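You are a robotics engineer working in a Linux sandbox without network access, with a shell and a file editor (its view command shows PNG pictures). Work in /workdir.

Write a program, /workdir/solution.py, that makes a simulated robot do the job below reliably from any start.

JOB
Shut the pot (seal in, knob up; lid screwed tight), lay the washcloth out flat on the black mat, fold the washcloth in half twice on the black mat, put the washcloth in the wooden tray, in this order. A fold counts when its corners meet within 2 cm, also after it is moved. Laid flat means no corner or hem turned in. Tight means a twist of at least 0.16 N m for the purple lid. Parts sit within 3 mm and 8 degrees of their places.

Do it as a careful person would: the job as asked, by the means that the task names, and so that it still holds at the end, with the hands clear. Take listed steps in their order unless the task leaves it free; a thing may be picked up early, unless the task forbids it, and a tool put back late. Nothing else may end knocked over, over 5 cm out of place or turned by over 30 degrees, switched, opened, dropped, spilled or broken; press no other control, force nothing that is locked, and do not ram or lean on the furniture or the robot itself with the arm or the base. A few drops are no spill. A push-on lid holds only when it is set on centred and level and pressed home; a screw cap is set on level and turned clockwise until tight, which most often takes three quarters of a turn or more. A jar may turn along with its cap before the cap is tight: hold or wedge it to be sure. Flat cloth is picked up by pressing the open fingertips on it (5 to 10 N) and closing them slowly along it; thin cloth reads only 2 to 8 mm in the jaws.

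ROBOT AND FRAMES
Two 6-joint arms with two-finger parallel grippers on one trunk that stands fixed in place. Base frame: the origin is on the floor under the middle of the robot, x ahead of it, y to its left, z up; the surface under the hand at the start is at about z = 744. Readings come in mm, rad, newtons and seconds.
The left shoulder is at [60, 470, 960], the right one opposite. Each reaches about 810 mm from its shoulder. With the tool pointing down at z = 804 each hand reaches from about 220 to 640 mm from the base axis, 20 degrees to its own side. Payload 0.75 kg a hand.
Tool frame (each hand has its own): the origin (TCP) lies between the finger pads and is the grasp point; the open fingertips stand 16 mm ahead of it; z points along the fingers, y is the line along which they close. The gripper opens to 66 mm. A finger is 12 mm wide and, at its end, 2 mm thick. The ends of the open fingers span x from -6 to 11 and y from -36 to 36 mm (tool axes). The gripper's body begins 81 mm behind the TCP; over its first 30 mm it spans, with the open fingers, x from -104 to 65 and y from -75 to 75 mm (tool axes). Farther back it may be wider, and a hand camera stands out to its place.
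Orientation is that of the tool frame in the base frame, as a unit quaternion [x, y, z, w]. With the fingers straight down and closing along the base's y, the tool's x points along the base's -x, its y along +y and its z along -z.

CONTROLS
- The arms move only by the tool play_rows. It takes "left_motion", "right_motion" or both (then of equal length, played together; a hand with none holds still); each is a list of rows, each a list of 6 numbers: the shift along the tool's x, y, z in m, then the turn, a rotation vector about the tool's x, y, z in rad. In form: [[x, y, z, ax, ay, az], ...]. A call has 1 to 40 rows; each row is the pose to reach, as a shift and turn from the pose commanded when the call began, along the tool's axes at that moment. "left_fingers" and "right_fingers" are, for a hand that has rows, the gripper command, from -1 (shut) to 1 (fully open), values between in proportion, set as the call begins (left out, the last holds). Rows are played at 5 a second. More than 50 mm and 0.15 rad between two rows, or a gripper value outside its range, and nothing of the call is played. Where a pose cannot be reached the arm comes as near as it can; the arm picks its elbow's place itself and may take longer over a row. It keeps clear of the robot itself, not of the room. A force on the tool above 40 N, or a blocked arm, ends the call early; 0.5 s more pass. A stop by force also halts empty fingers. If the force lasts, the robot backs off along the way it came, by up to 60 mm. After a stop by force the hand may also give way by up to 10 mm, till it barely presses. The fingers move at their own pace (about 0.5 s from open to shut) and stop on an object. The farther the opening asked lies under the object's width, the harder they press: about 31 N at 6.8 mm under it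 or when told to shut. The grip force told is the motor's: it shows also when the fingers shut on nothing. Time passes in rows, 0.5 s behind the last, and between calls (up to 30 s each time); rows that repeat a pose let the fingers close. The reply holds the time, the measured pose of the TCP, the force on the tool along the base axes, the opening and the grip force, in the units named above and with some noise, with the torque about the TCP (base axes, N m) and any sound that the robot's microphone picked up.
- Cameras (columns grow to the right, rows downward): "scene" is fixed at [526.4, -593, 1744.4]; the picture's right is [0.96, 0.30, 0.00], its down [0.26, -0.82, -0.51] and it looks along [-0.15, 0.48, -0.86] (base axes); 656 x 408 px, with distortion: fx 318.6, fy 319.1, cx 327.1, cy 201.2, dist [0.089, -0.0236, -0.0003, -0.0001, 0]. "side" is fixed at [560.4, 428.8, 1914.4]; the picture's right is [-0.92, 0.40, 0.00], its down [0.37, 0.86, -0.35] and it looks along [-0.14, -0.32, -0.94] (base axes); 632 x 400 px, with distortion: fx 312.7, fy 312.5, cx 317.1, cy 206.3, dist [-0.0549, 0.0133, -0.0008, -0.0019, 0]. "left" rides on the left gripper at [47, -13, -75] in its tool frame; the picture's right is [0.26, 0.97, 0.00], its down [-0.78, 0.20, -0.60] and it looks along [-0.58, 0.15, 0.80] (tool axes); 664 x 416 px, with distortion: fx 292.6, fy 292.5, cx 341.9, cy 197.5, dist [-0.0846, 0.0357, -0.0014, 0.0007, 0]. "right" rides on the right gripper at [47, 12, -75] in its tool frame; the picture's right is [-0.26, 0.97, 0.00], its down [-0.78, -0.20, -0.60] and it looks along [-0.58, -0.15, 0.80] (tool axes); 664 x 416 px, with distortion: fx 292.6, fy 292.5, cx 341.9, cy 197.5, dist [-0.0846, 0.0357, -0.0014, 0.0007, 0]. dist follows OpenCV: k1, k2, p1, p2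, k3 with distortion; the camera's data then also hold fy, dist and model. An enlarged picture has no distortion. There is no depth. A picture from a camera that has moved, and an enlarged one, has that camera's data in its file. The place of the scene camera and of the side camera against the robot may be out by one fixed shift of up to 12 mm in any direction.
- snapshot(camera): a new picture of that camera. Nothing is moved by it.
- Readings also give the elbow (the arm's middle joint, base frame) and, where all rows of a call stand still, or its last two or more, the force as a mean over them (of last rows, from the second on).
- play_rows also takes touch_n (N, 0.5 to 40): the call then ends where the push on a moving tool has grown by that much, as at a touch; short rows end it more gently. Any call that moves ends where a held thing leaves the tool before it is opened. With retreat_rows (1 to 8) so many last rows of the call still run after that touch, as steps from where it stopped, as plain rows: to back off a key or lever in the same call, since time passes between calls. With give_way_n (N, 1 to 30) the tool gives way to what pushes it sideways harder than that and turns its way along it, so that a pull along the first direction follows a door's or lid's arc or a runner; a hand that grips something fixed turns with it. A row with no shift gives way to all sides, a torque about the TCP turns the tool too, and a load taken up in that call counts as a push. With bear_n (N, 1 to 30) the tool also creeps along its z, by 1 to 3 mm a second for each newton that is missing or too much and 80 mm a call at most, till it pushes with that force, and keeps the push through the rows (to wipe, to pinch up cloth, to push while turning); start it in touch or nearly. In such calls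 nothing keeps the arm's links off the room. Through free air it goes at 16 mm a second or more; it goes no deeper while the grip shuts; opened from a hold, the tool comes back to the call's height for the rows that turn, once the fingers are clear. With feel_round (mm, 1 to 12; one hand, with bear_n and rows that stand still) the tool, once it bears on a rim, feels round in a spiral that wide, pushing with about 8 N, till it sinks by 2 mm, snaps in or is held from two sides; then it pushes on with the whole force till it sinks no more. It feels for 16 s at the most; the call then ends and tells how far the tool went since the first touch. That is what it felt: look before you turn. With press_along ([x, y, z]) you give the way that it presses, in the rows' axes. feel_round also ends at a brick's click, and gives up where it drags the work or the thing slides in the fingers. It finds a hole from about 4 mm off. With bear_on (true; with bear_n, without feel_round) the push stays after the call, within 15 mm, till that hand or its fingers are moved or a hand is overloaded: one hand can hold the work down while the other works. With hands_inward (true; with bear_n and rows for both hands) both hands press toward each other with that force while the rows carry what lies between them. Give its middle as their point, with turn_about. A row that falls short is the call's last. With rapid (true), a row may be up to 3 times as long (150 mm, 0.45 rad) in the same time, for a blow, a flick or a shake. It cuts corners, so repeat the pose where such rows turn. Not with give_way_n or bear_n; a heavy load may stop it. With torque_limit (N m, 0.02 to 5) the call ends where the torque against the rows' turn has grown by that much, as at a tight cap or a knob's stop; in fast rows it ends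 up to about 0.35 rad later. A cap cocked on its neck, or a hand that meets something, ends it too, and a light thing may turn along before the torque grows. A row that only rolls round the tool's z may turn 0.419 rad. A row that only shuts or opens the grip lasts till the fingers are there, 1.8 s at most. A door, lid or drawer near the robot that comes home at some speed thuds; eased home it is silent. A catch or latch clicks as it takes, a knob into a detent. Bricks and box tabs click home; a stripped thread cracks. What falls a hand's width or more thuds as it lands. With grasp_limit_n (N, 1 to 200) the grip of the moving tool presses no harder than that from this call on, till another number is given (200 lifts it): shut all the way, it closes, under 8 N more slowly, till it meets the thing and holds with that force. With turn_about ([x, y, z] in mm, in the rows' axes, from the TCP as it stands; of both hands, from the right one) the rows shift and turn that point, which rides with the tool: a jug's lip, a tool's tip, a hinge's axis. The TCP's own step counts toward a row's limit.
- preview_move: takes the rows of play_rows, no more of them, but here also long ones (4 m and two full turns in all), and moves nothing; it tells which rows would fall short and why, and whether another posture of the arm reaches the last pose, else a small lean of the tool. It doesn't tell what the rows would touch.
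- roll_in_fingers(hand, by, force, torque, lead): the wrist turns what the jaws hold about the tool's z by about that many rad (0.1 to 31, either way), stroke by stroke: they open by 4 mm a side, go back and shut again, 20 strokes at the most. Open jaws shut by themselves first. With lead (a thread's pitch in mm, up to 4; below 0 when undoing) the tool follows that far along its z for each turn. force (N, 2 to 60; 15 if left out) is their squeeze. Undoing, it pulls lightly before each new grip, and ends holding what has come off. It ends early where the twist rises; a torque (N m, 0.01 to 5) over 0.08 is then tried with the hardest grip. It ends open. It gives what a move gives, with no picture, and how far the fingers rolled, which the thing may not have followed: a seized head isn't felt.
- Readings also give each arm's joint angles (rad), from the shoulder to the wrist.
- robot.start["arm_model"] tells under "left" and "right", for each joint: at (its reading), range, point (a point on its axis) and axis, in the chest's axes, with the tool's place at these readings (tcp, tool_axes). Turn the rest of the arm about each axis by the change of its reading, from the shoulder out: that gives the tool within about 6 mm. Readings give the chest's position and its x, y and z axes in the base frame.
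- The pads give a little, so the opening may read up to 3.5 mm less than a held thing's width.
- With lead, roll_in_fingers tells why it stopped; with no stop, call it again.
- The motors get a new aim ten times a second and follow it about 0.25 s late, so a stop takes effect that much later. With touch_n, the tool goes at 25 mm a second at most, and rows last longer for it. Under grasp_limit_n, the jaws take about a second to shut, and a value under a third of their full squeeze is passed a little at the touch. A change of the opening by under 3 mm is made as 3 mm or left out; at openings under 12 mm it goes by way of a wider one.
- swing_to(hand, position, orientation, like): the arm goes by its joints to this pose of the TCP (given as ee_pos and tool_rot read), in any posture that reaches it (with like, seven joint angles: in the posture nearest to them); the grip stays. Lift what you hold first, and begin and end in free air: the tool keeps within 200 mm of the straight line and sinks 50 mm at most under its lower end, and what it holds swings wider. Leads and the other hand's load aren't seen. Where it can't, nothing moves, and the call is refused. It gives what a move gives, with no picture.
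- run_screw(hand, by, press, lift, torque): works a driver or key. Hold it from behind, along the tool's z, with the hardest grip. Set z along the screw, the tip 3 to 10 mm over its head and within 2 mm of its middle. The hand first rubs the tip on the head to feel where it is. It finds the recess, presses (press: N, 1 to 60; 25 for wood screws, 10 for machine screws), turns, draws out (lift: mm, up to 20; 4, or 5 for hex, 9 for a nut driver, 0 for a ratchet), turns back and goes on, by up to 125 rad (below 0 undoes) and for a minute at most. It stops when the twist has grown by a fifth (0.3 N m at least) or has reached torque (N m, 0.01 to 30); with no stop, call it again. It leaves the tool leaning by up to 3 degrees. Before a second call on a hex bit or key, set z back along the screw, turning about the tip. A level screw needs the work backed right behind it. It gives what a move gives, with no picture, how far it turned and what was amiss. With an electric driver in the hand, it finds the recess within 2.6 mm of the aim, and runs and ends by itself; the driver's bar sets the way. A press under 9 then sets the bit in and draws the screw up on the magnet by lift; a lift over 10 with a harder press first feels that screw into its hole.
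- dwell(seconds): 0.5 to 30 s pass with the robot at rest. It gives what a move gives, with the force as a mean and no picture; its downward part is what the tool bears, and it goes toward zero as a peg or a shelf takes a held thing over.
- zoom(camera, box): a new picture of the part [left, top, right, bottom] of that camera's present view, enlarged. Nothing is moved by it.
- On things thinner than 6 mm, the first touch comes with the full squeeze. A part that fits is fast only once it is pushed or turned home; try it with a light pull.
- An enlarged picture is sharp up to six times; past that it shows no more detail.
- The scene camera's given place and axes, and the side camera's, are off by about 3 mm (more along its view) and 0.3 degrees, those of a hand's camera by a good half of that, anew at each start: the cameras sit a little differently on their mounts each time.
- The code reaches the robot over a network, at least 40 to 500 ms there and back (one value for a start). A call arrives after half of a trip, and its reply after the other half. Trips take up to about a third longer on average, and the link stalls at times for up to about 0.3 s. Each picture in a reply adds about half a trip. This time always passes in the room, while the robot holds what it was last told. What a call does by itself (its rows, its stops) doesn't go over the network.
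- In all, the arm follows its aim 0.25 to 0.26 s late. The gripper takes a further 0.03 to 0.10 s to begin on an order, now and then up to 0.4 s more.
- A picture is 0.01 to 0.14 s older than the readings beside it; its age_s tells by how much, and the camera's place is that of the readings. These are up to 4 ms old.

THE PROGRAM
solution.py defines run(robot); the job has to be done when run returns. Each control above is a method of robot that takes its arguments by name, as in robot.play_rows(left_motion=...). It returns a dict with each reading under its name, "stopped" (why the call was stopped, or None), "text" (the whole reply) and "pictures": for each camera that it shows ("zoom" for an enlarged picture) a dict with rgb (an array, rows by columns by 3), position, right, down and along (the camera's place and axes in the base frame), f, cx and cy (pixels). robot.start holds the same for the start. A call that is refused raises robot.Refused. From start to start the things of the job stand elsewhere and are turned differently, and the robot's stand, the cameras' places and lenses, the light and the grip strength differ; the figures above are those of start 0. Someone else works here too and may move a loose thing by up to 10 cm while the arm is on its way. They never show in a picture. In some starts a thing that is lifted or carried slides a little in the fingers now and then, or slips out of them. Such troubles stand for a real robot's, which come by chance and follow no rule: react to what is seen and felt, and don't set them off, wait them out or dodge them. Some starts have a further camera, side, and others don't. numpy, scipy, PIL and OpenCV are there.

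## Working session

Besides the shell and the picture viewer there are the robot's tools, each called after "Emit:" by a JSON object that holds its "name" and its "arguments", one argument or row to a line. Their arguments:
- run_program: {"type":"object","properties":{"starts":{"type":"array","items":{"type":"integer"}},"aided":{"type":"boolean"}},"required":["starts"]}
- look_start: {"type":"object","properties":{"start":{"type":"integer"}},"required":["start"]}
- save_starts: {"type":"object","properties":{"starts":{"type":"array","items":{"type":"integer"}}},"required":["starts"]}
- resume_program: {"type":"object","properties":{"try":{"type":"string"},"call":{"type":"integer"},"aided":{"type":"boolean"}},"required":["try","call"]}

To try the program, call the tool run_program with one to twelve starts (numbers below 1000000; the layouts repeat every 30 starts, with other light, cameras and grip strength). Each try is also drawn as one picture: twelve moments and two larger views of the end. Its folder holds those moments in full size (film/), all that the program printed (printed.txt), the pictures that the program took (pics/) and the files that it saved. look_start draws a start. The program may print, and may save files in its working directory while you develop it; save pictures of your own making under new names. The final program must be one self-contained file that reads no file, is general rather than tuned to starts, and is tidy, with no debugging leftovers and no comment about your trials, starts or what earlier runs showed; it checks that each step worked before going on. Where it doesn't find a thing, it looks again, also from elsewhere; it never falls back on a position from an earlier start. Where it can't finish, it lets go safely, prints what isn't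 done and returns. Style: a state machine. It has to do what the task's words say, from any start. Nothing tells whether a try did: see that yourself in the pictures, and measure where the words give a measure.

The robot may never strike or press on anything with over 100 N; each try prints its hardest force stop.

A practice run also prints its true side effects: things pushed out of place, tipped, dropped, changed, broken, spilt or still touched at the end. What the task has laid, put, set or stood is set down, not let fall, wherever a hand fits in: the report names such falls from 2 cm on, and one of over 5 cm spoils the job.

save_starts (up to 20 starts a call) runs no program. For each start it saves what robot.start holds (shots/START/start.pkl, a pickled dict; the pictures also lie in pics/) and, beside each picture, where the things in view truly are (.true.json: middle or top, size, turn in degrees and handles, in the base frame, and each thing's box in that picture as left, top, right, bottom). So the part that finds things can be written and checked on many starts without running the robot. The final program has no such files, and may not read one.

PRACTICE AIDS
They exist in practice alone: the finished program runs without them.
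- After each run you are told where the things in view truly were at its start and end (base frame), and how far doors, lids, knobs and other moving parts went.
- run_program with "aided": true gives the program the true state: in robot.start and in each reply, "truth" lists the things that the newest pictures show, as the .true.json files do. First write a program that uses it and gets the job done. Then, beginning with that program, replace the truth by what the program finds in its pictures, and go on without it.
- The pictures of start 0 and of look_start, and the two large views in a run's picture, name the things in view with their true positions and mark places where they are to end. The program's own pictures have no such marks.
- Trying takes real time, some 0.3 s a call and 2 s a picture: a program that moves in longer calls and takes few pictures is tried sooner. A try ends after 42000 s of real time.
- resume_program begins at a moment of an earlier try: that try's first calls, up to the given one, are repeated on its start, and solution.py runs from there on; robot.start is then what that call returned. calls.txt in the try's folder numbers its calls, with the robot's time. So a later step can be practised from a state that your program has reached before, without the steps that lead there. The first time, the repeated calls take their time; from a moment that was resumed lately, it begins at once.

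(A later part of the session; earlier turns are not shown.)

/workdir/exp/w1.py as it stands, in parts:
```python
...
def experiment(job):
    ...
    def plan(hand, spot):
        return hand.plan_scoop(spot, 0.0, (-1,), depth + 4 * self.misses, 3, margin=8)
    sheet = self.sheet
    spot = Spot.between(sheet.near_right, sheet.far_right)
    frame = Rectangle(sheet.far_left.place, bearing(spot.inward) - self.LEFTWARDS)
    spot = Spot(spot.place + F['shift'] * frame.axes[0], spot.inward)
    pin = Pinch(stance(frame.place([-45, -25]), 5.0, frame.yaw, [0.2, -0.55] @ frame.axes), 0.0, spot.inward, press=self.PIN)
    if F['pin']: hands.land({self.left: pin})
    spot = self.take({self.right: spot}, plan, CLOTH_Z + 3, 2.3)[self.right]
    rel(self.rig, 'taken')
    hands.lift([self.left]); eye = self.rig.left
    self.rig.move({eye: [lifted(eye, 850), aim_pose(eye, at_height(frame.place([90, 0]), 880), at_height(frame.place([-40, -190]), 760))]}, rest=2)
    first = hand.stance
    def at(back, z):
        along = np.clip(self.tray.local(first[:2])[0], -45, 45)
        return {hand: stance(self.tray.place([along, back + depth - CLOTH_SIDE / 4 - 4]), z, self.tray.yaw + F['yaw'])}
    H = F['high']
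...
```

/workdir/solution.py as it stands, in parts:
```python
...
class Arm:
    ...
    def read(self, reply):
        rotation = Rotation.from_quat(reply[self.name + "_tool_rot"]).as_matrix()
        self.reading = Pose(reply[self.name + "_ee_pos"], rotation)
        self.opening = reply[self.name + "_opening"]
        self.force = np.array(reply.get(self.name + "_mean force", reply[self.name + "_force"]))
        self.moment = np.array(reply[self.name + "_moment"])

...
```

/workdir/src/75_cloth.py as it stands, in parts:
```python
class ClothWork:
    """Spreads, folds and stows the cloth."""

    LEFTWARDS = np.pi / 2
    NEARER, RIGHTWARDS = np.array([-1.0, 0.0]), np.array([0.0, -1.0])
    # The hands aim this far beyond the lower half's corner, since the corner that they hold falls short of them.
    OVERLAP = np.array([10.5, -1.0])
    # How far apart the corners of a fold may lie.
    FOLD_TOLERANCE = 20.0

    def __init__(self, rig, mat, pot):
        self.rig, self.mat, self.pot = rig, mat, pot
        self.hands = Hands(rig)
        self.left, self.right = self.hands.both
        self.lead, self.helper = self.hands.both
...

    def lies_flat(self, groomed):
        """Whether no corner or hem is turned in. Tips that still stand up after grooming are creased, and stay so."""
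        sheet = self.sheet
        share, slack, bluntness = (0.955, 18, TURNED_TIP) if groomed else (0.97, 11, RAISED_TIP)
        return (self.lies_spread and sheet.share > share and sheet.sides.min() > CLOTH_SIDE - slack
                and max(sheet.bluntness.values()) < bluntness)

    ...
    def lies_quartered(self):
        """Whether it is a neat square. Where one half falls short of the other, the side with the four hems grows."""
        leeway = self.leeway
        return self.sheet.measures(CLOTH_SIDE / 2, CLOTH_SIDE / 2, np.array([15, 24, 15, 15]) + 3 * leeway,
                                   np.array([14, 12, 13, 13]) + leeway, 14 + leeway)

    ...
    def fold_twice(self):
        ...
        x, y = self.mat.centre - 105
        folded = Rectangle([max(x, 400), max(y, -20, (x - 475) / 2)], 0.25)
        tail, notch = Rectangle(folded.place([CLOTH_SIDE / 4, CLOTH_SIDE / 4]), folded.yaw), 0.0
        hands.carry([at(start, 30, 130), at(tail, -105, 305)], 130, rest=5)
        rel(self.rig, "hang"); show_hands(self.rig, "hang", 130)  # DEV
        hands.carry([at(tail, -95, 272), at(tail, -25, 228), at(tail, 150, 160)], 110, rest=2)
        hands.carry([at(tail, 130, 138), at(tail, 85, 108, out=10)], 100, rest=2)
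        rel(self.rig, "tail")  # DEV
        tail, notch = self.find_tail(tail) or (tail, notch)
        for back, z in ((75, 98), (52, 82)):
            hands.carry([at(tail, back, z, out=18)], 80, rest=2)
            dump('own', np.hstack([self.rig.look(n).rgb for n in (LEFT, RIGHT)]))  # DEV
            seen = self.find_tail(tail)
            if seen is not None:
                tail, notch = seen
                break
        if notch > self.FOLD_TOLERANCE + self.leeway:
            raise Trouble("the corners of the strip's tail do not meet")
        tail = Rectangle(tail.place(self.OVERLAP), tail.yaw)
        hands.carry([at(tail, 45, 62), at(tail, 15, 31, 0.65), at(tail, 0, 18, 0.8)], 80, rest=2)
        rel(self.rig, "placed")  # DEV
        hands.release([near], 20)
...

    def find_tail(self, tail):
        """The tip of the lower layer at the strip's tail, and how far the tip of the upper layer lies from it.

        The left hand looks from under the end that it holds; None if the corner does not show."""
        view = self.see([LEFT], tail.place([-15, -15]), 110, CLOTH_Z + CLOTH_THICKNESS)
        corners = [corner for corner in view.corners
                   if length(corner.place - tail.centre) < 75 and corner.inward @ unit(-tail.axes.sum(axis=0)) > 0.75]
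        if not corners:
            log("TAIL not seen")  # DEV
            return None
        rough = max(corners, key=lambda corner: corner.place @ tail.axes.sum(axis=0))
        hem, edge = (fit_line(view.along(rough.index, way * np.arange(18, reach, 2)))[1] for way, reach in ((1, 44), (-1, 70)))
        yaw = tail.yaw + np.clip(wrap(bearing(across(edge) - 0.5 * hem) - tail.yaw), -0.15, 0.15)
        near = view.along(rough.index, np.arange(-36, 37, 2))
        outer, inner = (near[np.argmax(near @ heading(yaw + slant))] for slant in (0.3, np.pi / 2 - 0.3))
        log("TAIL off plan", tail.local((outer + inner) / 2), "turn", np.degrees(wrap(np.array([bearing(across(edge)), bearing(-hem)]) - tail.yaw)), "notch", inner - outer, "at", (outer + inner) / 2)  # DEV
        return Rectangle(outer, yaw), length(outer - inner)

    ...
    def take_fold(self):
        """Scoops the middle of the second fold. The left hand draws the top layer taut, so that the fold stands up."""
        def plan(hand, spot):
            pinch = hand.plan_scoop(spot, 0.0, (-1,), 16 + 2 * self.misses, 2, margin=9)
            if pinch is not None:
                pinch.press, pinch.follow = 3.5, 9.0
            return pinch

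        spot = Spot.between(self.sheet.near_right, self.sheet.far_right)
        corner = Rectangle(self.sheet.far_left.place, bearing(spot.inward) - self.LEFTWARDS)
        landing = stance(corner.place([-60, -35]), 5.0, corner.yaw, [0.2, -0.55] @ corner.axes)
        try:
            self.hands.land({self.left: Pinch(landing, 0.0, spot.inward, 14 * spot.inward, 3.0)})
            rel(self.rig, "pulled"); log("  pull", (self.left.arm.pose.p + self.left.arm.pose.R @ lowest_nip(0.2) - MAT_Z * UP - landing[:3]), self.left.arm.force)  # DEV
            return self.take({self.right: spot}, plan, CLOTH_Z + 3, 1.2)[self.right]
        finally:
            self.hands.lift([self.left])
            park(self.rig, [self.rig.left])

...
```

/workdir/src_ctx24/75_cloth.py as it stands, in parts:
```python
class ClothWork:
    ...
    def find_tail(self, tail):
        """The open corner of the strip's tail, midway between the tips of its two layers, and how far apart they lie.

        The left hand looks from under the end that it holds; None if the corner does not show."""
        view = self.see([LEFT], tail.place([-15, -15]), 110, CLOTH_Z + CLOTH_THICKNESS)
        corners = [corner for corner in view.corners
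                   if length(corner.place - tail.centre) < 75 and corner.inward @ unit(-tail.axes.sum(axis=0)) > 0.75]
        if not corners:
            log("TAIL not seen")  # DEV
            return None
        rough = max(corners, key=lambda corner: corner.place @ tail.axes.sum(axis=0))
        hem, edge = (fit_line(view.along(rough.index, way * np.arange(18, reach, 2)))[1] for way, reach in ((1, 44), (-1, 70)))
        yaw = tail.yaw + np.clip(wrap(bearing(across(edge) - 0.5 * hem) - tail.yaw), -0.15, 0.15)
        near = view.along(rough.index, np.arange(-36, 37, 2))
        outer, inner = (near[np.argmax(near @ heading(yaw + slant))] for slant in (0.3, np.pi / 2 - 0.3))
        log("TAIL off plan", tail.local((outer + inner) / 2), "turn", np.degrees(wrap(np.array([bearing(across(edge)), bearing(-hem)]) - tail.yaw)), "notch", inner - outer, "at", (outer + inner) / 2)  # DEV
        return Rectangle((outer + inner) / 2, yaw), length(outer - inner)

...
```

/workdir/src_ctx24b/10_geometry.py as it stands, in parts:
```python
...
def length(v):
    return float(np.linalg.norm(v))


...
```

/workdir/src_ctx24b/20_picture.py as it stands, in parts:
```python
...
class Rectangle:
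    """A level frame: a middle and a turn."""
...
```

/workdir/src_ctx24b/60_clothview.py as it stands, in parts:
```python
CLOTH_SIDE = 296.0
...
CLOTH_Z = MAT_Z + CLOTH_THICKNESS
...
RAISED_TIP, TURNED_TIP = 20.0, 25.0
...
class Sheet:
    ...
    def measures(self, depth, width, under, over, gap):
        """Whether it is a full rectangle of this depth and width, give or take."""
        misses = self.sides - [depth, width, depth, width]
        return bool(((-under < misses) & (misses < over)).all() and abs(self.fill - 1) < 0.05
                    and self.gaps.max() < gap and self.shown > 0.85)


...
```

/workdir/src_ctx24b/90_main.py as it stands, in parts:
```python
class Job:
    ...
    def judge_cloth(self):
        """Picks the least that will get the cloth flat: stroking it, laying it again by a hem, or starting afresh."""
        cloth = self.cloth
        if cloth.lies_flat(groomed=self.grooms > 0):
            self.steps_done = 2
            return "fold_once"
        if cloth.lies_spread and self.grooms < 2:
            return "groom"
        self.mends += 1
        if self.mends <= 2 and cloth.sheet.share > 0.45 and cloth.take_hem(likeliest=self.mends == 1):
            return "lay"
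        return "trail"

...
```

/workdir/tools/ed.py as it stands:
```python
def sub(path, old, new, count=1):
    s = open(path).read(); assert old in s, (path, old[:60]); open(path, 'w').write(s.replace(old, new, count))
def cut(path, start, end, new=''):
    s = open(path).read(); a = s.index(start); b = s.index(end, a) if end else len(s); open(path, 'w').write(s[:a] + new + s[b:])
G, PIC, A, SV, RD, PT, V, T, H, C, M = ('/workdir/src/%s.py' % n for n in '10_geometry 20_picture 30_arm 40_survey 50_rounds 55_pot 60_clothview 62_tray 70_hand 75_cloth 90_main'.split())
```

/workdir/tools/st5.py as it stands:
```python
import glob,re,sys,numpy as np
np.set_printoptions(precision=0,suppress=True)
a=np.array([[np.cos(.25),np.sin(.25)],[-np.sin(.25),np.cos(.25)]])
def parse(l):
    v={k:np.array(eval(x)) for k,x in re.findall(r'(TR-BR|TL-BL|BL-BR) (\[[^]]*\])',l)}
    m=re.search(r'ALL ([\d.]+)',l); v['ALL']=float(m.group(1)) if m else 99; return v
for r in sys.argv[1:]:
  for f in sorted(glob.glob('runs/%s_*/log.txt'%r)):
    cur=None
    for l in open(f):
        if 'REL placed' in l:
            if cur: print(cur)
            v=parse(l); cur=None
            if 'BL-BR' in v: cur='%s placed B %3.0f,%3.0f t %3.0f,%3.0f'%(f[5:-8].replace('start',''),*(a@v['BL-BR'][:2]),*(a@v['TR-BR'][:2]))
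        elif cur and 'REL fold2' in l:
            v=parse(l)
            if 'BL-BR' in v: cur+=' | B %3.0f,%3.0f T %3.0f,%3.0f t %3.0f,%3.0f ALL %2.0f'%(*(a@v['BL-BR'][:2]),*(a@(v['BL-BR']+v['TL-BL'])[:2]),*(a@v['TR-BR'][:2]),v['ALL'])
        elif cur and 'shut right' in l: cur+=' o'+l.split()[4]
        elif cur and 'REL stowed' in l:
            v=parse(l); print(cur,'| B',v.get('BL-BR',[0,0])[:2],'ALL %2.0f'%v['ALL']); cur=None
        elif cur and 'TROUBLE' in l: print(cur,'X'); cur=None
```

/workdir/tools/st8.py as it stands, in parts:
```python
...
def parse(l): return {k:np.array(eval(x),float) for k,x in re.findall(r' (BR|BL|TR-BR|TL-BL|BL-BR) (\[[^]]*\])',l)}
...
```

```bash
cd /workdir && cp -r src src_ctx25 && PYTHONPATH=tools python3 - <<'E'
from ed import *
# a. midpoint, c. second look stays near the first
sub(C,"OVERLAP = np.array([10.5, -1.0])","OVERLAP = np.array([10.5, 0.0])")
sub(C,'''    def find_tail(self, tail):
        """The tip of the lower layer at the strip's tail, and how far the tip of the upper layer lies from it.

        The left hand looks from under the end that it holds; None if the corner does not show."""''',
'''    def find_tail(self, tail, within):
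        """The open corner of the strip's tail, midway between the tips of its layers, and how far these lie apart.

        The left hand looks from under the end that it holds; None if no corner shows within this distance of tail."""''')
sub(C,"if length(corner.place - tail.centre) < 75 and","if length(corner.place - tail.centre) < within and")
sub(C,"return Rectangle(outer, yaw), length(outer - inner)","return Rectangle((outer + inner) / 2, yaw), length(outer - inner)")
sub(C,'''        tail, notch = self.find_tail(tail) or (tail, notch)
''','''        glimpse = self.find_tail(tail, 75)
        tail, notch = glimpse or (tail, notch)
''')
sub(C,"            seen = self.find_tail(tail)\n","            seen = self.find_tail(tail, 75 if glimpse is None else 35)\n")
# b. quartered check
sub(C,'''        return self.sheet.measures(CLOTH_SIDE / 2, CLOTH_SIDE / 2, np.array([15, 24, 15, 15]) + 3 * leeway,
                                   np.array([14, 12, 13, 13]) + leeway, 14 + leeway)''',
'''        return self.sheet.measures(CLOTH_SIDE / 2, CLOTH_SIDE / 2, np.array([15, 30, 15, 17]) + 3 * leeway,
                                   np.array([20, 12, 13, 13]) + leeway, np.array([14, 20, 14, 14]) + leeway)''')
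sub(V,'''        return bool(((-under < misses) & (misses < over)).all() and abs(self.fill - 1) < 0.05
                    and self.gaps.max() < gap and self.shown > 0.85)''',
'''        return bool(((-under < misses) & (misses < over) & (self.gaps < gap)).all()
                    and 0.93 < self.fill < 1.05 and self.shown > 0.85)''')
# d. flat check
sub(C,'''    def lies_flat(self, groomed):
        """Whether no corner or hem is turned in. Tips that still stand up after grooming are creased, and stay so."""
        sheet = self.sheet
        share, slack, bluntness = (0.955, 18, TURNED_TIP) if groomed else (0.97, 11, RAISED_TIP)''',
'''    def lies_flat(self, groomed, lays):
        """Whether no corner or hem is turned in.

        Tips that still stand up after grooming are creased, and so are waves that outlast several lays."""
        sheet, waves = self.sheet, np.clip(lays - 2, 0, 5)
        share, slack, bluntness = (0.955 - 0.006 * waves, 18 + waves, TURNED_TIP) if groomed else (0.97, 11, RAISED_TIP)''')
sub(M,"cloth.lies_flat(groomed=self.grooms > 0)",'cloth.lies_flat(self.grooms > 0, self.entered["lay"])')
# e. pinch retry
sub(C,"16 + 2 * self.misses, 2, margin=9)","16 + 3 * self.misses, 2, margin=9)")
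sub(C,"plan, CLOTH_Z + 3, 1.2)[self.right]","plan, CLOTH_Z + 3, 2.3)[self.right]")
E
grep -h "TAIL off" runs/220_*/log.txt runs/221_*/log.txt runs/192_*/log.txt | awk 'NR%1==0' | sed 's/.*off plan \[\([^]]*\)\].*/\1/' | awk '{printf "%.0f ", sqrt($1*$1+$2*$2)}'; echo; grep -h "shut right" runs/220_*/log.txt | awk '$5>0' | tail -0; python3 tools/st5.py 220; ls runs/221_start147 runs/221_start148 | grep "ck_.*stow"; ./mk 'peek=1,checkpoints=1,keep=0,halt_at=("find_cloth",)'
```

```text
7 9 7 6 20 4 9 6 12 7 10 1 29 1 23 2 12 9 10 1 17 2 23 0 46 11 8 12 0 13 12 21 1 22 3 13 1 16 56 30 17 2 24 2 24 4 20 7 18 11 1 19 10 18 7 30 7 18 1 12 4 23 10 12 0 8 10 21 2 11 1 8 1 13 1 9 8 34 0 12 0 18 1 11 9 3 1 4 0 7 0 10 5 12 0 18 2 16 1 
220_120 placed B  -4, -3 t  -9, 14 | B  -1,  3 T   0,  4 t -11, 16 ALL 21 o3.8 | B [4 7] ALL 18
220_123 placed B  -4, -5 t  -7, 16 | B   3,  4 T   3,  1 t  -8, 18 ALL 20 o4.2 | B [-1  7] ALL 12
220_124 placed B -13, -3 t  -4,  5 | B  -3,  1 T  -5,  3 t  -4,  4 ALL  8 o4.1 | B [-4  8] ALL 11
220_125 placed B  -3, -7 t  -6, 12 | B   5, -1 T   1, -3 t  -7, 15 ALL 21 o1.9 | B [ 8 -1] ALL 27
220_125 placed B  -0, -8 t -11,  9 | B   5, -4 T   2, -4 t -13, 11 ALL 24 o3.8 | B [4 5] ALL 15
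220_126 placed B   3,-14 t  -4, -3 | B   8, -3 T   3,  8 t  -3, -1 ALL 13 o4.2 | B [3 8] ALL 12
220_128 placed B  -6,-12 t  -3, -0 | B   3, -4 T  -4,  3 t  -0,  3 ALL 13 o4.9 | B [-4 13] ALL 20
220_129 placed B   3,-16 t  -3, -1 | B   7, -7 T   2,  1 t  -0,  2 ALL 12 o3.6 | B [2 7] ALL 10
220_132 placed B  -4, -3 t  -9, 12 | B   0,  4 T  -2,  6 t -11, 16 ALL 20 o4.5 | B [-3 10] ALL 15
220_133 placed B  -7,  4 t  -3, 12 | B  -3, 12 T  -4, 12 t  -3, 12 ALL 14 o2.8 | B [-1 16] ALL 17
220_134 placed B   1, -8 t   1,  5 | B   5,  3 T   1,  7 t   2,  6 ALL  8 o4.4 | B [1 7] ALL  9
220_135 placed B   2, -7 t  -0,  3 | B   4,  3 T   2,  8 t   0,  4 ALL 11 o4.5 | B [4 6] ALL 11
220_137 placed B  -6, -7 t  -6,  5 | B  -1, -1 T  -4,  1 t  -9, 10 ALL 16 o3.8 | B [-1 11] ALL 16
ck_275_stow.pkl
ck_559_stow.pkl
ck_260_stow.pkl
ck_457_stow.pkl
ck_710_stow.pkl
```

Emit:
{"name": "resume_program", "arguments": {
  "try": "221_start147",
  "call": 275,
  "aided": true
}}

```text
start 147: the program ran to its end; ended at 554 s after 35 calls; force stops 0; side effects: none; picture: runs/222_start147/film.png
truly, at the start (base frame, mm): body butter pot middle [392.0, 283.0, 766.0], turned 119.0 degrees; white seal middle [422.0, 377.0, 746.0], turned -171.0 degrees; purple lid middle [389.0, 484.0, 750.0], turned -93.0 degrees; washcloth middle [613.0, 379.0, 757.0], its own corners [[634.0, 372.0, 741.0], [620.0, 285.0, 741.0], [537.0, 445.0, 741.0], [600.0, 518.0, 747.0]], 27% lying open; black mat top [540.0, 0.0, 744.0], turned -90.0 degrees; cloth tray top [607.0, -371.0, 746.0], turned -97.0 degrees
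truly, at the end (base frame, mm): body butter pot middle [388.0, 282.0, 766.0], turned 111.0 degrees; white seal middle [387.0, 283.0, 792.0], turned 166.0 degrees; purple lid middle [388.0, 282.0, 793.0], turned 149.0 degrees; washcloth middle [553.0, -374.0, 750.0], its own corners [[625.0, -304.0, 747.0], [627.0, -303.0, 748.0], [627.0, -305.0, 750.0], [626.0, -322.0, 747.0]], 26% lying open; black mat top [540.0, 0.0, 744.0], turned -90.0 degrees; cloth tray top [607.0, -371.0, 746.0], turned -97.0 degrees; wooden tray middle [607.0, -371.0, 754.0], turned -97.0 degrees
Done.
```

Emit:
{"name": "resume_program", "arguments": {
  "try": "221_start148",
  "call": 260,
  "aided": true
}}

```text
start 148: the program ran to its end; ended at 566 s after 44 calls; force stops 0; side effects: none; picture: runs/223_start148/film.png
truly, at the start (base frame, mm): body butter pot middle [378.0, 364.0, 766.0], turned 94.0 degrees; white seal middle [335.0, 501.0, 746.0], turned -24.0 degrees; purple lid middle [431.0, 571.0, 750.0], turned 79.0 degrees; washcloth middle [556.0, 422.0, 760.0], its own corners [[582.0, 416.0, 741.0], [624.0, 332.0, 751.0], [497.0, 378.0, 743.0], [511.0, 569.0, 742.0]], 34% lying open; black mat top [490.0, 50.0, 744.0], turned -90.0 degrees; cloth tray top [531.0, -329.0, 746.0], turned -97.0 degrees; wooden tray middle [531.0, -329.0, 754.0], turned -97.0 degrees
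truly, at the end (base frame, mm): body butter pot middle [374.0, 364.0, 766.0], turned 86.0 degrees; white seal middle [374.0, 364.0, 792.0], turned -56.0 degrees; purple lid middle [374.0, 364.0, 793.0], turned -75.0 degrees; washcloth middle [474.0, -333.0, 751.0], its own corners [[553.0, -274.0, 747.0], [545.0, -266.0, 749.0], [554.0, -274.0, 749.0], [553.0, -272.0, 749.0]], 26% lying open; black mat top [490.0, 50.0, 744.0], turned -90.0 degrees; cloth tray top [531.0, -329.0, 746.0], turned -97.0 degrees; wooden tray middle [531.0, -329.0, 754.0], turned -97.0 degrees
Done.
```

```bash
cd /workdir; grep -h "REL\|shut\|landed\|SLIP\|pull" runs/222_*/log.txt runs/223_*/log.txt | cut -c1-200
```

```text
[282 509s] REL pulled BR [499,71,1] TR-BR [-11,23,0] BL [489,93,4] TL-BL [-1,2,-1] BL-BR [-10,22,3] ALL 26.5 xy 26.4
[282 509s]   pull [-4.6 10.7  0.2] [ 4.2 -5.4  0. ]
[286 519s]   landed right [464.2 -67.7   2. ] off [2.2 6.5 1.2] yaw 12.56 lean [-1.5  6.7] roll 6.69 [ -8.  -11.6   8.5]
[287 521s]   shut right 4.4 moved [ 7.8 16.1  4.2] roll 7.13 [-2.2 -5.3  7.5]
[291 527s] REL clamped BR [499,71,1] TR-BR [-11,21,0] BL [488,95,4] TL-BL [0,0,-2] BL-BR [-11,24,3] ALL 26.6 xy 26.4
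[297 539s] REL in tray BR [627,-327,3] TR-BR [-1,18,0] BL [628,-308,6] TL-BL [0,0,-2] BL-BR [1,19,3] ALL 19.3 xy 19.0
[304 547s] REL stowed BR [627,-327,3] TR-BR [-1,18,0] BL [628,-310,6] TL-BL [0,2,-2] BL-BR [1,17,3] ALL 19.1 xy 19.0
[309 551s] SLIP [-6.   0.2] yaw -2.72
[267 505s] REL pulled BR [446,76,1] TR-BR [-14,9,1] BL [449,71,4] TL-BL [-2,1,-1] BL-BR [3,-5,3] ALL 22.1 xy 22.0
[267 505s]   pull [-3.3  7.4  2.6] [ 3.1 -5.1  0.1]
[271 515s]   landed right [413.1 -77.4   2. ] off [2.8 4.4 3.8] yaw 16.1 lean [-1.9  6.6] roll 6.85 [ -6.4 -10.8  12.4]
[272 517s]   shut right 2.2 moved [ 7.8 11.5  5.4] roll 7.14 [-2.1 -7.   9. ]
[280 528s]   landed right [411.  -70.3   2. ] off [5.1 7.  3.8] yaw 16.1 lean [-1.7  5.9] roll 5.85 [ -9.  -13.2  14.6]
[281 530s]   shut right 7.4 moved [ 6.1 15.5  5.5] roll 5.94 [ -6.7 -11.8  12.6]
[285 536s] REL clamped BR [446,75,2] TR-BR [-14,12,0] BL [447,77,4] TL-BL [-2,1,-1] BL-BR [1,2,2] ALL 18.4 xy 18.4
[291 549s] REL in tray BR [547,-280,3] TR-BR [-8,9,2] BL [547,-277,5] TL-BL [1,-2,-1] BL-BR [0,3,2] ALL 12.2 xy 12.0
[298 557s] REL stowed BR [547,-279,3] TR-BR [-8,8,2] BL [547,-277,5] TL-BL [1,-2,0] BL-BR [0,2,2] ALL 12.0 xy 12.0
[303 563s] SLIP [-15.  -0.] yaw -5.8
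```

```bash
cd /workdir && cat src/10_geometry.py src/20_picture.py | grep -v '# DEV$'
```

```text
"""Shut the pot, spread the washcloth on the mat, fold it twice and lay it in the tray.

Lengths are in mm and angles in rad. Places are in the base frame as the scene camera
shows it; each arm is calibrated into that frame by looking at the mat.
"""
from copy import copy
from itertools import chain

import cv2
import numpy as np
from scipy.spatial.transform import Rotation

LEFT, RIGHT = "left", "right"
UP = np.array([0.0, 0.0, 1.0])

MAT_Z = 744.0
TABLE_Z = 740.0
MAT_HALF = np.array([210.0, 215.0])

FINGER_TIP = 16.0
FULL_OPENING = 66.0


class Trouble(Exception):
    """A step did not work."""


def unit(v):
    v = np.asarray(v, float)
    return v / (np.linalg.norm(v, axis=-1, keepdims=True) + 1e-12)


def length(v):
    return float(np.linalg.norm(v))


def turn(rotation_vector):
    return cv2.Rodrigues(np.asarray(rotation_vector, float))[0]


def rotation_vector(matrix):
    return Rotation.from_matrix(matrix).as_rotvec()


def heading(angle):
    return np.array([np.cos(angle), np.sin(angle)])


def bearing(v):
    return float(np.arctan2(v[1], v[0]))


def across(v):
    return np.stack([-v[..., 1], v[..., 0]], axis=-1)


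def wrap(angle, period=2 * np.pi):
    return (angle + period / 2) % period - period / 2


def at_height(xy, z):
    xy = np.asarray(xy, float)[..., :2]
    return np.concatenate([xy, np.broadcast_to(z, xy.shape[:-1])[..., None]], axis=-1)


def tool_axes(yaw, tilt=0.0, towards=None):
    """Fingers down, the camera looking along yaw; the tips then swung out by tilt."""
    towards = yaw if towards is None else towards
    swing = turn(tilt * np.array([np.sin(towards), -np.cos(towards), 0.0]))
    return swing @ turn(yaw * UP) @ np.diag([-1.0, 1.0, -1.0])


def tilt_of(axes):
    return float(np.arccos(np.clip(-axes[2, 2], -1, 1)))


def lowest_nip(tilt):
    """Where the fingertips meet the table, in the tool frame: at their lower corner if the hand leans."""
    return np.array([2.5 + 7 * np.clip(tilt / 0.25, -1.0, 1.0), 0.0, FINGER_TIP])


class Pose:
    def __init__(self, p, R):
        self.p = np.array(p, float)
        self.R = np.array(R, float)

    def __matmul__(self, other):
        return Pose(self.p + self.R @ other.p, self.R @ other.R)

    def inverse(self):
        return Pose(-self.R.T @ self.p, self.R.T)

    def shifted(self, shift):
        return Pose(self.p + shift, self.R)

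    def twisted(self, twist):
        """Turned about its own origin by twist[:3] and shifted by twist[3:], in base axes."""
        return Pose(self.p + twist[3:], turn(twist[:3]) @ self.R)

    def twist_to(self, other):
        return np.r_[rotation_vector(other.R @ self.R.T), other.p - self.p]

    @property
    def tip(self):
        return self.p + FINGER_TIP * self.R[:, 2]

    @staticmethod
    def with_tip(tip, R):
        return Pose(np.asarray(tip, float) - FINGER_TIP * R[:, 2], R)


class Picture:
    """A camera picture. Its colours are (blue, green, light) log ratios to the table's."""

    def __init__(self, data, table_colour=None):
        self.rgb = np.asarray(data["rgb"])
        self.pose = Pose(data["position"], np.column_stack([data[k] for k in ("right", "down", "along")]))
        self.focal = np.array([data["f"], data.get("fy", data["f"])], float)
        self.centre = np.array([data["cx"], data["cy"]], float)
        self.distortion = np.array(data.get("dist", np.zeros(5)), float)
        self.size = np.array(self.rgb.shape[1::-1])
        smooth = cv2.GaussianBlur(self.rgb.astype(np.float32), (0, 0), 0.8) + 3
        red, green, blue = np.log(smooth).transpose(2, 0, 1)
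        colour = np.dstack([blue - red, green - (red + blue) / 2, np.log(smooth.mean(axis=2))])
        if table_colour is None:
            lit = colour[colour[..., 2] > np.log(45)]
            table_colour = np.median(lit[lit[:, 0] > np.percentile(lit[:, 0], 98) - 0.15], axis=0)
        self.table_colour = table_colour
        self.colour = (colour - table_colour).astype(np.float32)
        self.hidden = np.zeros(self.rgb.shape[:2], np.float32)

    def project(self, points, pose=None):
        """Pixels of base-frame points; far outside the picture for those out of view."""
        pose = pose or self.pose
        local = (np.asarray(points, float) - pose.p) @ pose.R
        depth = np.maximum(local[..., 2], 1e-3)
        x, y = np.clip(local[..., 0] / depth, -2, 2), np.clip(local[..., 1] / depth, -2, 2)
        k1, k2, p1, p2, k3 = self.distortion
        r2 = x * x + y * y
        gain = np.maximum(1 + r2 * (k1 + r2 * (k2 + r2 * k3)), 0.7)
        bent = np.stack([x * gain + 2 * p1 * x * y + p2 * (r2 + 2 * x * x),
                         y * gain + 2 * p2 * x * y + p1 * (r2 + 2 * y * y)], axis=-1)
        return self.centre + self.focal * bent

    def rays(self, pixels):
        pixels = np.asarray(pixels, float)
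        bent = ((pixels - self.centre) / self.focal).reshape(-1, 1, 2)
        straight = cv2.undistortPoints(bent, np.eye(3), self.distortion).reshape(pixels.shape)
        return unit(at_height(straight, 1.0) @ self.pose.R.T)

    def on_plane(self, pixels, z):
        rays = self.rays(pixels)
        return self.pose.p + rays * ((z - self.pose.p[2]) / np.minimum(rays[..., 2:], -1e-3))

    def holds(self, pixels, margin=0):
        return ((pixels >= margin) & (pixels <= self.size - 1 - margin)).all(axis=-1)

    def sample(self, pixels, image=None):
        """Colours at a two-dimensional array of pixels; NaN outside the picture."""
        image = self.colour if image is None else image
        pixels = np.asarray(pixels, np.float32)
        return cv2.remap(image, pixels[..., 0], pixels[..., 1], cv2.INTER_LINEAR, borderValue=(np.nan,) * 4)


class Plan:
    """A level grid on which pictures are laid out as seen from above."""

    def __init__(self, centre, half, step):
        half = np.broadcast_to(half, 2)
        self.corner = np.asarray(centre, float)[:2] + half
        self.step = float(step)
        self.shape = tuple(np.round(2 * half / step).astype(int) + 1)
        rows, columns = np.indices(self.shape)
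        self.xy = self.place(np.dstack([columns, rows]))

    def place(self, cells):
        return self.corner - self.step * np.asarray(cells, float)[..., ::-1]

    def cell(self, xy):
        return ((self.corner - np.asarray(xy, float)[..., :2]) / self.step)[..., ::-1]

    def draw(self, picture, z, image=None):
        return picture.sample(picture.project(at_height(self.xy, z)), image)


def disc(radius):
    size = 2 * int(round(radius)) + 1
    return cv2.getStructuringElement(cv2.MORPH_ELLIPSE, (size, size))


def is_table(colour):
    return (colour[..., 0] > -0.15) & (colour[..., 1] > -0.15) & (colour[..., 2] > -0.9)


def is_mat(colour):
    return (np.abs(colour[..., 0] + 0.34) < 0.15) & (np.abs(colour[..., 2] + 0.45) < 0.5)


class Rectangle:
    """A level frame: a middle and a turn."""

    def __init__(self, centre, yaw=0.0):
        self.centre = np.asarray(centre, float)
        self.yaw = float(yaw)
        self.axes = np.array([heading(yaw), across(heading(yaw))])

    def place(self, local):
        return self.centre + np.asarray(local, float) @ self.axes

    def local(self, xy):
        return (np.asarray(xy, float)[..., :2] - self.centre) @ self.axes.T


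class Mat(Rectangle):
    def holds(self, xy, margin=0.0):
        return bool((np.abs(self.local(xy)) < MAT_HALF - margin).all())

    def outline(self, per_side=40):
        """Points along the edge and the outward direction at each."""
        along = np.linspace(-0.96, 0.96, per_side)[:, None]
        normals = np.array([[1.0, 0], [-1, 0], [0, 1], [0, -1]])
        points = np.concatenate([(n + along * across(n)) * MAT_HALF for n in normals])
        return self.place(points), np.repeat(normals, per_side, axis=0) @ self.axes

    def match_edge(self, picture, reach):
        """Outline points that show as a step from mat to table within reach pixels."""
        points, outward = self.outline()
        facing = ((picture.pose.p[:2] - points) * outward).sum(axis=1) > 0
        points = at_height(points, np.where(facing, TABLE_Z, MAT_Z))
        pixels = picture.project(points)
        normals = across(unit(picture.project(points + at_height(across(outward), 0.0)) - pixels))
        normals *= np.sign(((picture.project(points + at_height(outward, 0.0)) - pixels) * normals).sum(axis=1))[:, None]
        offsets = np.arange(-reach - 4, reach + 4.1, 0.5)
        colour = picture.sample(pixels[:, None] + normals[:, None] * offsets[:, None])
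        mat, table, blue = is_mat(colour), is_table(colour), colour[..., 0]
        middle = (blue[:, :-16] + blue[:, 16:]) / 2
        before, after = blue[:, 8:-8] - middle, blue[:, 9:-7] - middle
        step = mat[:, :-16] & mat[:, 2:-14] & table[:, 14:-2] & table[:, 16:] & (before <= 0) & (after > 0)
        step &= blue[:, 16:] - blue[:, :-16] > 0.2
        nearest = np.argmin(np.where(step, np.abs(offsets[8:-8]), np.inf), axis=1)
        rows = np.flatnonzero(step.any(axis=1) & picture.holds(pixels, -reach))
        k = nearest[rows]
        offset = offsets[k + 8] + 0.5 * before[rows, k] / (before[rows, k] - after[rows, k])
        return EdgeMatch(picture, points[rows], pixels[rows] + normals[rows] * offset[:, None], normals[rows])


class EdgeMatch:
    def __init__(self, picture, points, pixels, normals):
        self.picture, self.points, self.pixels, self.normals = picture, points, pixels, normals

    def misses(self, pose):
        return ((self.picture.project(self.points, pose) - self.pixels) * self.normals).sum(axis=1)


def robust_fit(misses, spread, start=None, scale=1.0, rounds=6):
    """Parameters, a priori 0 +- spread, that bring misses(parameters) to 0 but for outliers."""
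    spread = np.asarray(spread, float)
    x = np.zeros(len(spread)) if start is None else start / spread
    for _ in range(rounds):
        r = misses(x * spread)
        jacobian = np.column_stack([(misses((x + d) * spread) - r) / 1e-3 for d in 1e-3 * np.eye(len(x))])
        step = np.zeros(len(x))
        for width in (8 * scale, 3 * scale, scale, scale):
            weighted = jacobian.T / (scale ** 2 * (1 + ((r + jacobian @ step) / width) ** 2))
            step = -np.linalg.solve(weighted @ jacobian + np.eye(len(x)), weighted @ r + x)
        x += step
        if np.abs(step).max() < 0.01:
            break
    return x * spread


def find_mat(picture):
    """The mat is the rectangle without table colour that has table colour all round."""
    plan = Plan([550, 0], [600, 700], 5)
    table = is_table(plan.draw(picture, MAT_Z)).astype(np.float32)

    def total(margin):
        size = (np.round((MAT_HALF + margin) / plan.step).astype(int) * 2 + 1)[::-1]
        return cv2.boxFilter(table, -1, tuple(size), normalize=False, borderType=cv2.BORDER_CONSTANT)

    score = total(20) - 2 * total(0) - 0.3 * total(-20)
    score /= 8 * MAT_HALF.mean() * 20 / plan.step ** 2
    best = np.unravel_index(np.argmax(score), score.shape)
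    if score[best] < 0.3:
        return None
    mat = Mat(plan.xy[best])
    for reach in (8, 4):
        match = mat.match_edge(picture, reach)
        if len(match.points) < 50:
            return None
        origin = at_height(mat.centre, 0.0)

        def misses(x):
            motion = Pose(origin + [x[0], x[1], 0], turn(x[2] * UP)) @ Pose(-origin, np.eye(3))
            return match.misses(motion.inverse() @ picture.pose)

        x = robust_fit(misses, [20, 20, 0.05])
        mat = Mat(mat.centre + x[:2], mat.yaw + x[2])
    return mat


def table_ends(pictures, mat):
    """How far the table goes ahead and to the left; walls may stand there."""
    plan = Plan(mat.centre, [500, 900], 4)
    points = []
    for picture in pictures:
        table = cv2.morphologyEx(is_table(plan.draw(picture, TABLE_Z)).astype(np.uint8), cv2.MORPH_OPEN, disc(2))
        labels, statistics = cv2.connectedComponentsWithStats(table)[1:3]
        points.append(plan.xy[(labels > 0) & (statistics[labels, cv2.CC_STAT_AREA] * plan.step ** 2 > 15000)])
    return np.percentile(np.concatenate(points), 99.8, axis=0)
```

```bash
cd /workdir && cat src/40_survey.py src/50_rounds.py src/62_tray.py | grep -v '# DEV$'; ./build; awk 'length>120{print FILENAME":"NR": "length}' solution.py | wc -l; python3 - <<'E'
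import ast,collections,re
src=open('/workdir/solution.py').read(); t=ast.parse(src)
names=collections.Counter(re.findall(r'[A-Za-z_]\w*',src))
defs=set()
for n in ast.walk(t):
    if isinstance(n,(ast.FunctionDef,ast.ClassDef)): defs.add(n.name)
    if isinstance(n,ast.Name) and isinstance(n.ctx,ast.Store): defs.add(n.id)
    if isinstance(n,ast.arg): defs.add(n.arg)
    if isinstance(n,ast.alias): defs.add(n.asname or n.name)
print('once:',[d for d in defs if names[d]<2])
loads={n.attr for n in ast.walk(t) if isinstance(n,ast.Attribute) and isinstance(n.ctx,ast.Load)}
print('attr never read:',{n.attr for n in ast.walk(t) if isinstance(n,ast.Attribute) and isinstance(n.ctx,ast.Store)}-loads)
for f in ast.walk(t):
    if isinstance(f,ast.FunctionDef):
        st={n.id for n in ast.walk(f) if isinstance(n,ast.Name) and isinstance(n.ctx,ast.Store)}|{a.arg for a in f.args.args}
        ld={n.id for n in ast.walk(f) if isinstance(n,ast.Name) and isinstance(n.ctx,ast.Load)}
        if st-ld-{'_','self'}: print(f.name,st-ld-{'_','self'})
import builtins
print('undefined',{n.id for n in ast.walk(t) if isinstance(n,ast.Name)}-defs-set(dir(builtins)))
nl={n.id for n in ast.walk(t) if isinstance(n,ast.Name) and isinstance(n.ctx,ast.Load)}
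print('uncalled',[f.name for f in ast.walk(t) if isinstance(f,ast.FunctionDef) and f.name not in loads|nl and not f.name.startswith('__')])
E
```

```text
def within_reach(arm, pose):
    """The pose, drawn in towards the shoulder as far as it needs to be."""
    for _ in range(40):
        if length(arm.wrist(arm.reading_for(pose, 1)) - arm.shoulder) < arm.STRETCH - 5:
            break
        pose = pose.shifted(-10 * at_height(heading(arm.azimuth(pose.p)), 0.0))
    return pose


def lifted(arm, z):
    """The hand's pose, raised to z if it is lower."""
    here = arm.pose
    return within_reach(arm, Pose(at_height(here.p, max(here.p[2], z)), here.R))


def halfway(arm, first, second):
    """Halfway from one pose to the other, turning the way that the wrist can."""
    middle = (first.p + second.p) / 2
    yaw = arm.azimuth(middle) + (arm.roll(first) + arm.roll(second)) / 2
    lean = unit(first.R[:, 2] + second.R[:, 2])
    return Pose(middle, tool_axes(yaw, np.arccos(-lean[2]), bearing(lean)))


def aim_pose(arm, eye, target):
    """The camera stands at eye and sees target between the open fingers."""
    sight = unit([0, 0, FINGER_TIP] - arm.mount.p)
    side = unit(np.cross(sight, np.cross([0, 1, 0], sight)))
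    line = unit(target - eye)
    axes = tool_axes(bearing(line), np.arccos(-line[2])) @ np.array([np.cross(side, sight), side, sight])
    return Pose(eye - axes @ arm.mount.p, axes)


def watch_pose(arm, target, farthest=610.0):
    """The camera sees target from as far off and as steeply above as it can, just short of the fingertips."""
    target, azimuth = at_height(target, MAT_Z), arm.azimuth(target)
    for distance in np.arange(farthest, 250, -40):
        beyond = target + at_height(0.105 * distance * heading(azimuth), 0.0)
        for slant in np.r_[0.2:1.3:0.04, 0.16:-0.1:-0.04]:
            pose = aim_pose(arm, target - distance * tool_axes(azimuth, slant)[:, 2], beyond)
            if arm.reaches(pose, arm.STRETCH - 15):
                return pose
    return rest_pose(arm)


def rest_pose(arm):
    return Pose(arm.shoulder + [230, -arm.side * 30, 60], tool_axes(-arm.side * 0.15))


def park(rig, arms=None):
    """Up first, then back beside the shoulder, where no view of the table is blocked."""
    rig.move({arm: [lifted(arm, 880), halfway(arm, lifted(arm, 880), rest_pose(arm)), rest_pose(arm)]
              for arm in arms or rig.arms}, speed=200)


# Places from the mat's middle (y to the arm's own side), height, yaw and tilt in degrees.
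SURVEY_VIEWS = ((-200, 330, 990, -50, -15), (-200, 150, 1010, -25, -10), (-230, 150, 900, 10, 15),
                (-60, 160, 890, -50, 30), (20, 230, 960, -115, 20), (-120, 260, 930, -80, 0))


def finger_mask(pictures):
    """Pixels that are dark in all of a hand's pictures."""
    light = np.sort([picture.colour[..., 2] for picture in pictures], axis=0)[-2]
    return cv2.dilate((light < -0.85).astype(np.uint8), disc(5)).astype(np.float32)


def calibrate_arms(rig, mat):
    pictures = {arm: [] for arm in rig.arms}
    for x, y, z, yaw, tilt in SURVEY_VIEWS:
        goals = {}
        for arm in rig.arms:
            place = at_height(mat.place([x, arm.side * y]), z)
            axes = tool_axes(arm.side * np.radians(yaw), np.radians(tilt), arm.azimuth(place))
            goals[arm] = within_reach(arm, Pose(place, axes))
        rig.move(goals, speed=200, rest=2)
        for arm in rig.arms:
            pictures[arm].append(rig.look(arm.name))
    for arm in rig.arms:
        arm.fingers = finger_mask(pictures[arm])
    return all([arm.calibrate(pictures[arm], mat, (60, 40, 20, 10, 5)) > 150 for arm in rig.arms])


def edge_field(picture, blur):
    """Each edge's direction as a doubled angle, of length 1 along the edge's ridge."""
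    colour = cv2.GaussianBlur(picture.colour, (0, 0), blur)
    gx, gy = (cv2.Sobel(colour, -1, *order) / 8 for order in ((1, 0), (0, 1)))
    strength = cv2.dilate((gx * gx + gy * gy).sum(axis=2), disc(1.5 * blur + 1)) + (0.02 / (blur + 0.8)) ** 2
    return np.dstack([(gx * gx - gy * gy).sum(axis=2), (2 * gx * gy).sum(axis=2)]) / strength[..., None]


class Round:
    """A round thing, known by the colour of its face and by level circles (radius, height over its foot)."""

    RING = at_height(heading(np.linspace(0, 2 * np.pi, 60, endpoint=False)).T, 0.0)

    def __init__(self, name, circles, face_height, has_colour):
        self.name, self.circles, self.face_height, self.has_colour = name, circles, face_height, has_colour
        self.radius, self.height = circles[0]

    def box(self, foot, margin):
        return np.concatenate([foot + self.RING * (self.radius + margin) + z * UP for z in (0, self.height)])

    def fit(self, picture, foot, reach, step, rise=0.0):
        """The foot within reach, and within rise in height, at which the circles lie best on edges; how well they do."""
        sight = foot + self.height * UP - picture.pose.p
        field = edge_field(picture, max(0.6, 0.8 * step * picture.focal[0] / length(sight)))
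        shifts = np.arange(-reach, reach + 0.01, step)
        x, y, z = np.meshgrid(shifts, shifts, np.arange(-rise, rise + 0.01, 2 * step))
        feet = foot + np.column_stack([x.ravel(), y.ravel(), 0 * z.ravel()]) + z.reshape(-1, 1) * sight / sight[2]
        score = -0.01 * np.abs(z.ravel())
        for radius, height in self.circles:
            circle = radius * self.RING + height * UP
            pixels = picture.project(foot + circle)
            nx, ny = across(unit(np.roll(pixels, 1, axis=0) - np.roll(pixels, -1, axis=0))).T
            found = np.nan_to_num(picture.sample(picture.project(feet[:, None] + circle), field))
            score += (found[..., 0] * (nx * nx - ny * ny) + found[..., 1] * 2 * nx * ny).mean(axis=1) / len(self.circles)
        return feet[np.argmax(score)], float(score.max())

    def coloured(self, picture, foot, has_colour=None):
        """The share of the face that has the thing's colour, or another."""
        face = foot + self.face_height * UP + np.array([9, 12, 15])[:, None, None] * self.RING
        return float((has_colour or self.has_colour)(picture.sample(picture.project(face))).mean())

    def measure(self, picture, foot, reach=14.0, rise=0.0, held=False):
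        """The foot's exact place in a close picture; None if the thing is not near there."""
        foot = self.fit(picture, foot, reach, 1.0, rise)[0]
        foot, score = self.fit(picture, foot, 1.5, 0.25, 2.0)
        if held:
            return foot if score > 0.22 else None
        return foot if score > 0.4 and score + self.coloured(picture, foot) > 0.9 else None

    def spot(self, picture, plan, least, elsewhere):
        """The foot's place in a picture from afar, but for those ruled out; None if nothing there fits at least so well."""
        face = self.has_colour(plan.draw(picture, TABLE_Z + self.face_height)).astype(np.float32)
        inner, outer = (cv2.blur(face, (int(size / plan.step),) * 2) for size in (28, 90))
        likeness = inner - outer
        best, best_score = None, least
        for _ in range(16):
            cell = np.unravel_index(np.argmax(likeness), likeness.shape)
            if likeness[cell] < 0.25:
                break
            likeness[np.linalg.norm(plan.xy - plan.xy[cell], axis=2) < 35] = 0
            foot = self.fit(picture, at_height(plan.xy[cell], TABLE_Z), 15.0, 1.5)[0]
            foot, score = self.fit(picture, foot, 1.5, 0.5)
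            if (score > best_score and self.coloured(picture, foot) > 0.6
                    and all(length(foot - place) > 25 for place in elsewhere)):
                best, best_score = foot, score
        return best


def is_white(colour):
    return (np.abs(colour[..., 0] + 0.42) < 0.21) & (np.abs(colour[..., 1]) < 0.12) & (colour[..., 2] > -0.75)


def is_purple(colour):
    return colour[..., 1] < -0.17


def is_butter(colour):
    return (np.abs(colour[..., 0] + 0.9) < 0.27) & (np.abs(colour[..., 1] - 0.08) < 0.12)


SEAL = Round("seal", ((20.6, 2.0),), 2.0, is_white)
LID = Round("lid", ((26.9, 21.0),), 21.0, is_purple)
POT = Round("pot", ((24.3, 52.0), (21.0, 50.5)), 43.0, lambda colour: is_white(colour) | is_butter(colour))
CAPPED_POT = Round("capped pot", ((26.9, 66.0),), 66.0, is_purple)


TRAY_HALF = np.array([168.0, 108.0])
TRAY_WALL = 11.0
TRAY_FLOOR_Z, TRAY_RIM_Z = TABLE_Z + 6, TABLE_Z + 28


def is_wood(colour):
    return (colour[..., 0] < -0.5) & (np.abs(colour[..., 1] + 0.06) < 0.085)


def find_tray(pictures, mat):
    """The tray is the rectangle of wood that has table or mat all round; None if it does not show."""
    plan, z = Plan(mat.place([30, -330]), 330, 4), TRAY_RIM_Z - 8
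    seen = np.array([plan.draw(picture, z, picture.hidden) < 0.5 for picture in pictures])
    colour = np.array([plan.draw(picture, z) for picture in pictures])
    wood, bare, seen = ((mask & seen).any(axis=0).astype(np.float32)
                        for mask in (is_wood(colour), is_table(colour) | is_mat(colour), seen))

    def share(image, mask):
        total, shown = (cv2.filter2D(i, -1, mask / np.float32(mask.sum()), borderType=cv2.BORDER_CONSTANT)
                        for i in (image, seen))
        return total / np.maximum(shown, 0.3)

    offsets = Plan([0, 0], 240, plan.step).xy
    best, best_score = None, 0.7
    for yaw in np.radians(np.arange(-90, 90, 3.0)):
        outside = (np.abs(Rectangle([0, 0], yaw).local(offsets)) - TRAY_HALF - TRAY_WALL).max(axis=2)
        score = share(wood - 2 * bare, outside < 0) + 0.5 * share(bare - wood, (outside > 0) & (outside < 20))
        if score.max() > best_score:
            best, best_score = Rectangle(plan.xy.reshape(-1, 2)[score.argmax()], yaw), score.max()
    return best


2289 solution.py
34
once: ['on_plane', '__matmul__']
attr never read: {'moment'}
undefined {'refusal', 'trouble'}
uncalled ['on_plane', 'survey', 'look_into_pot', 'find_cloth', 'judge_cloth']
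```

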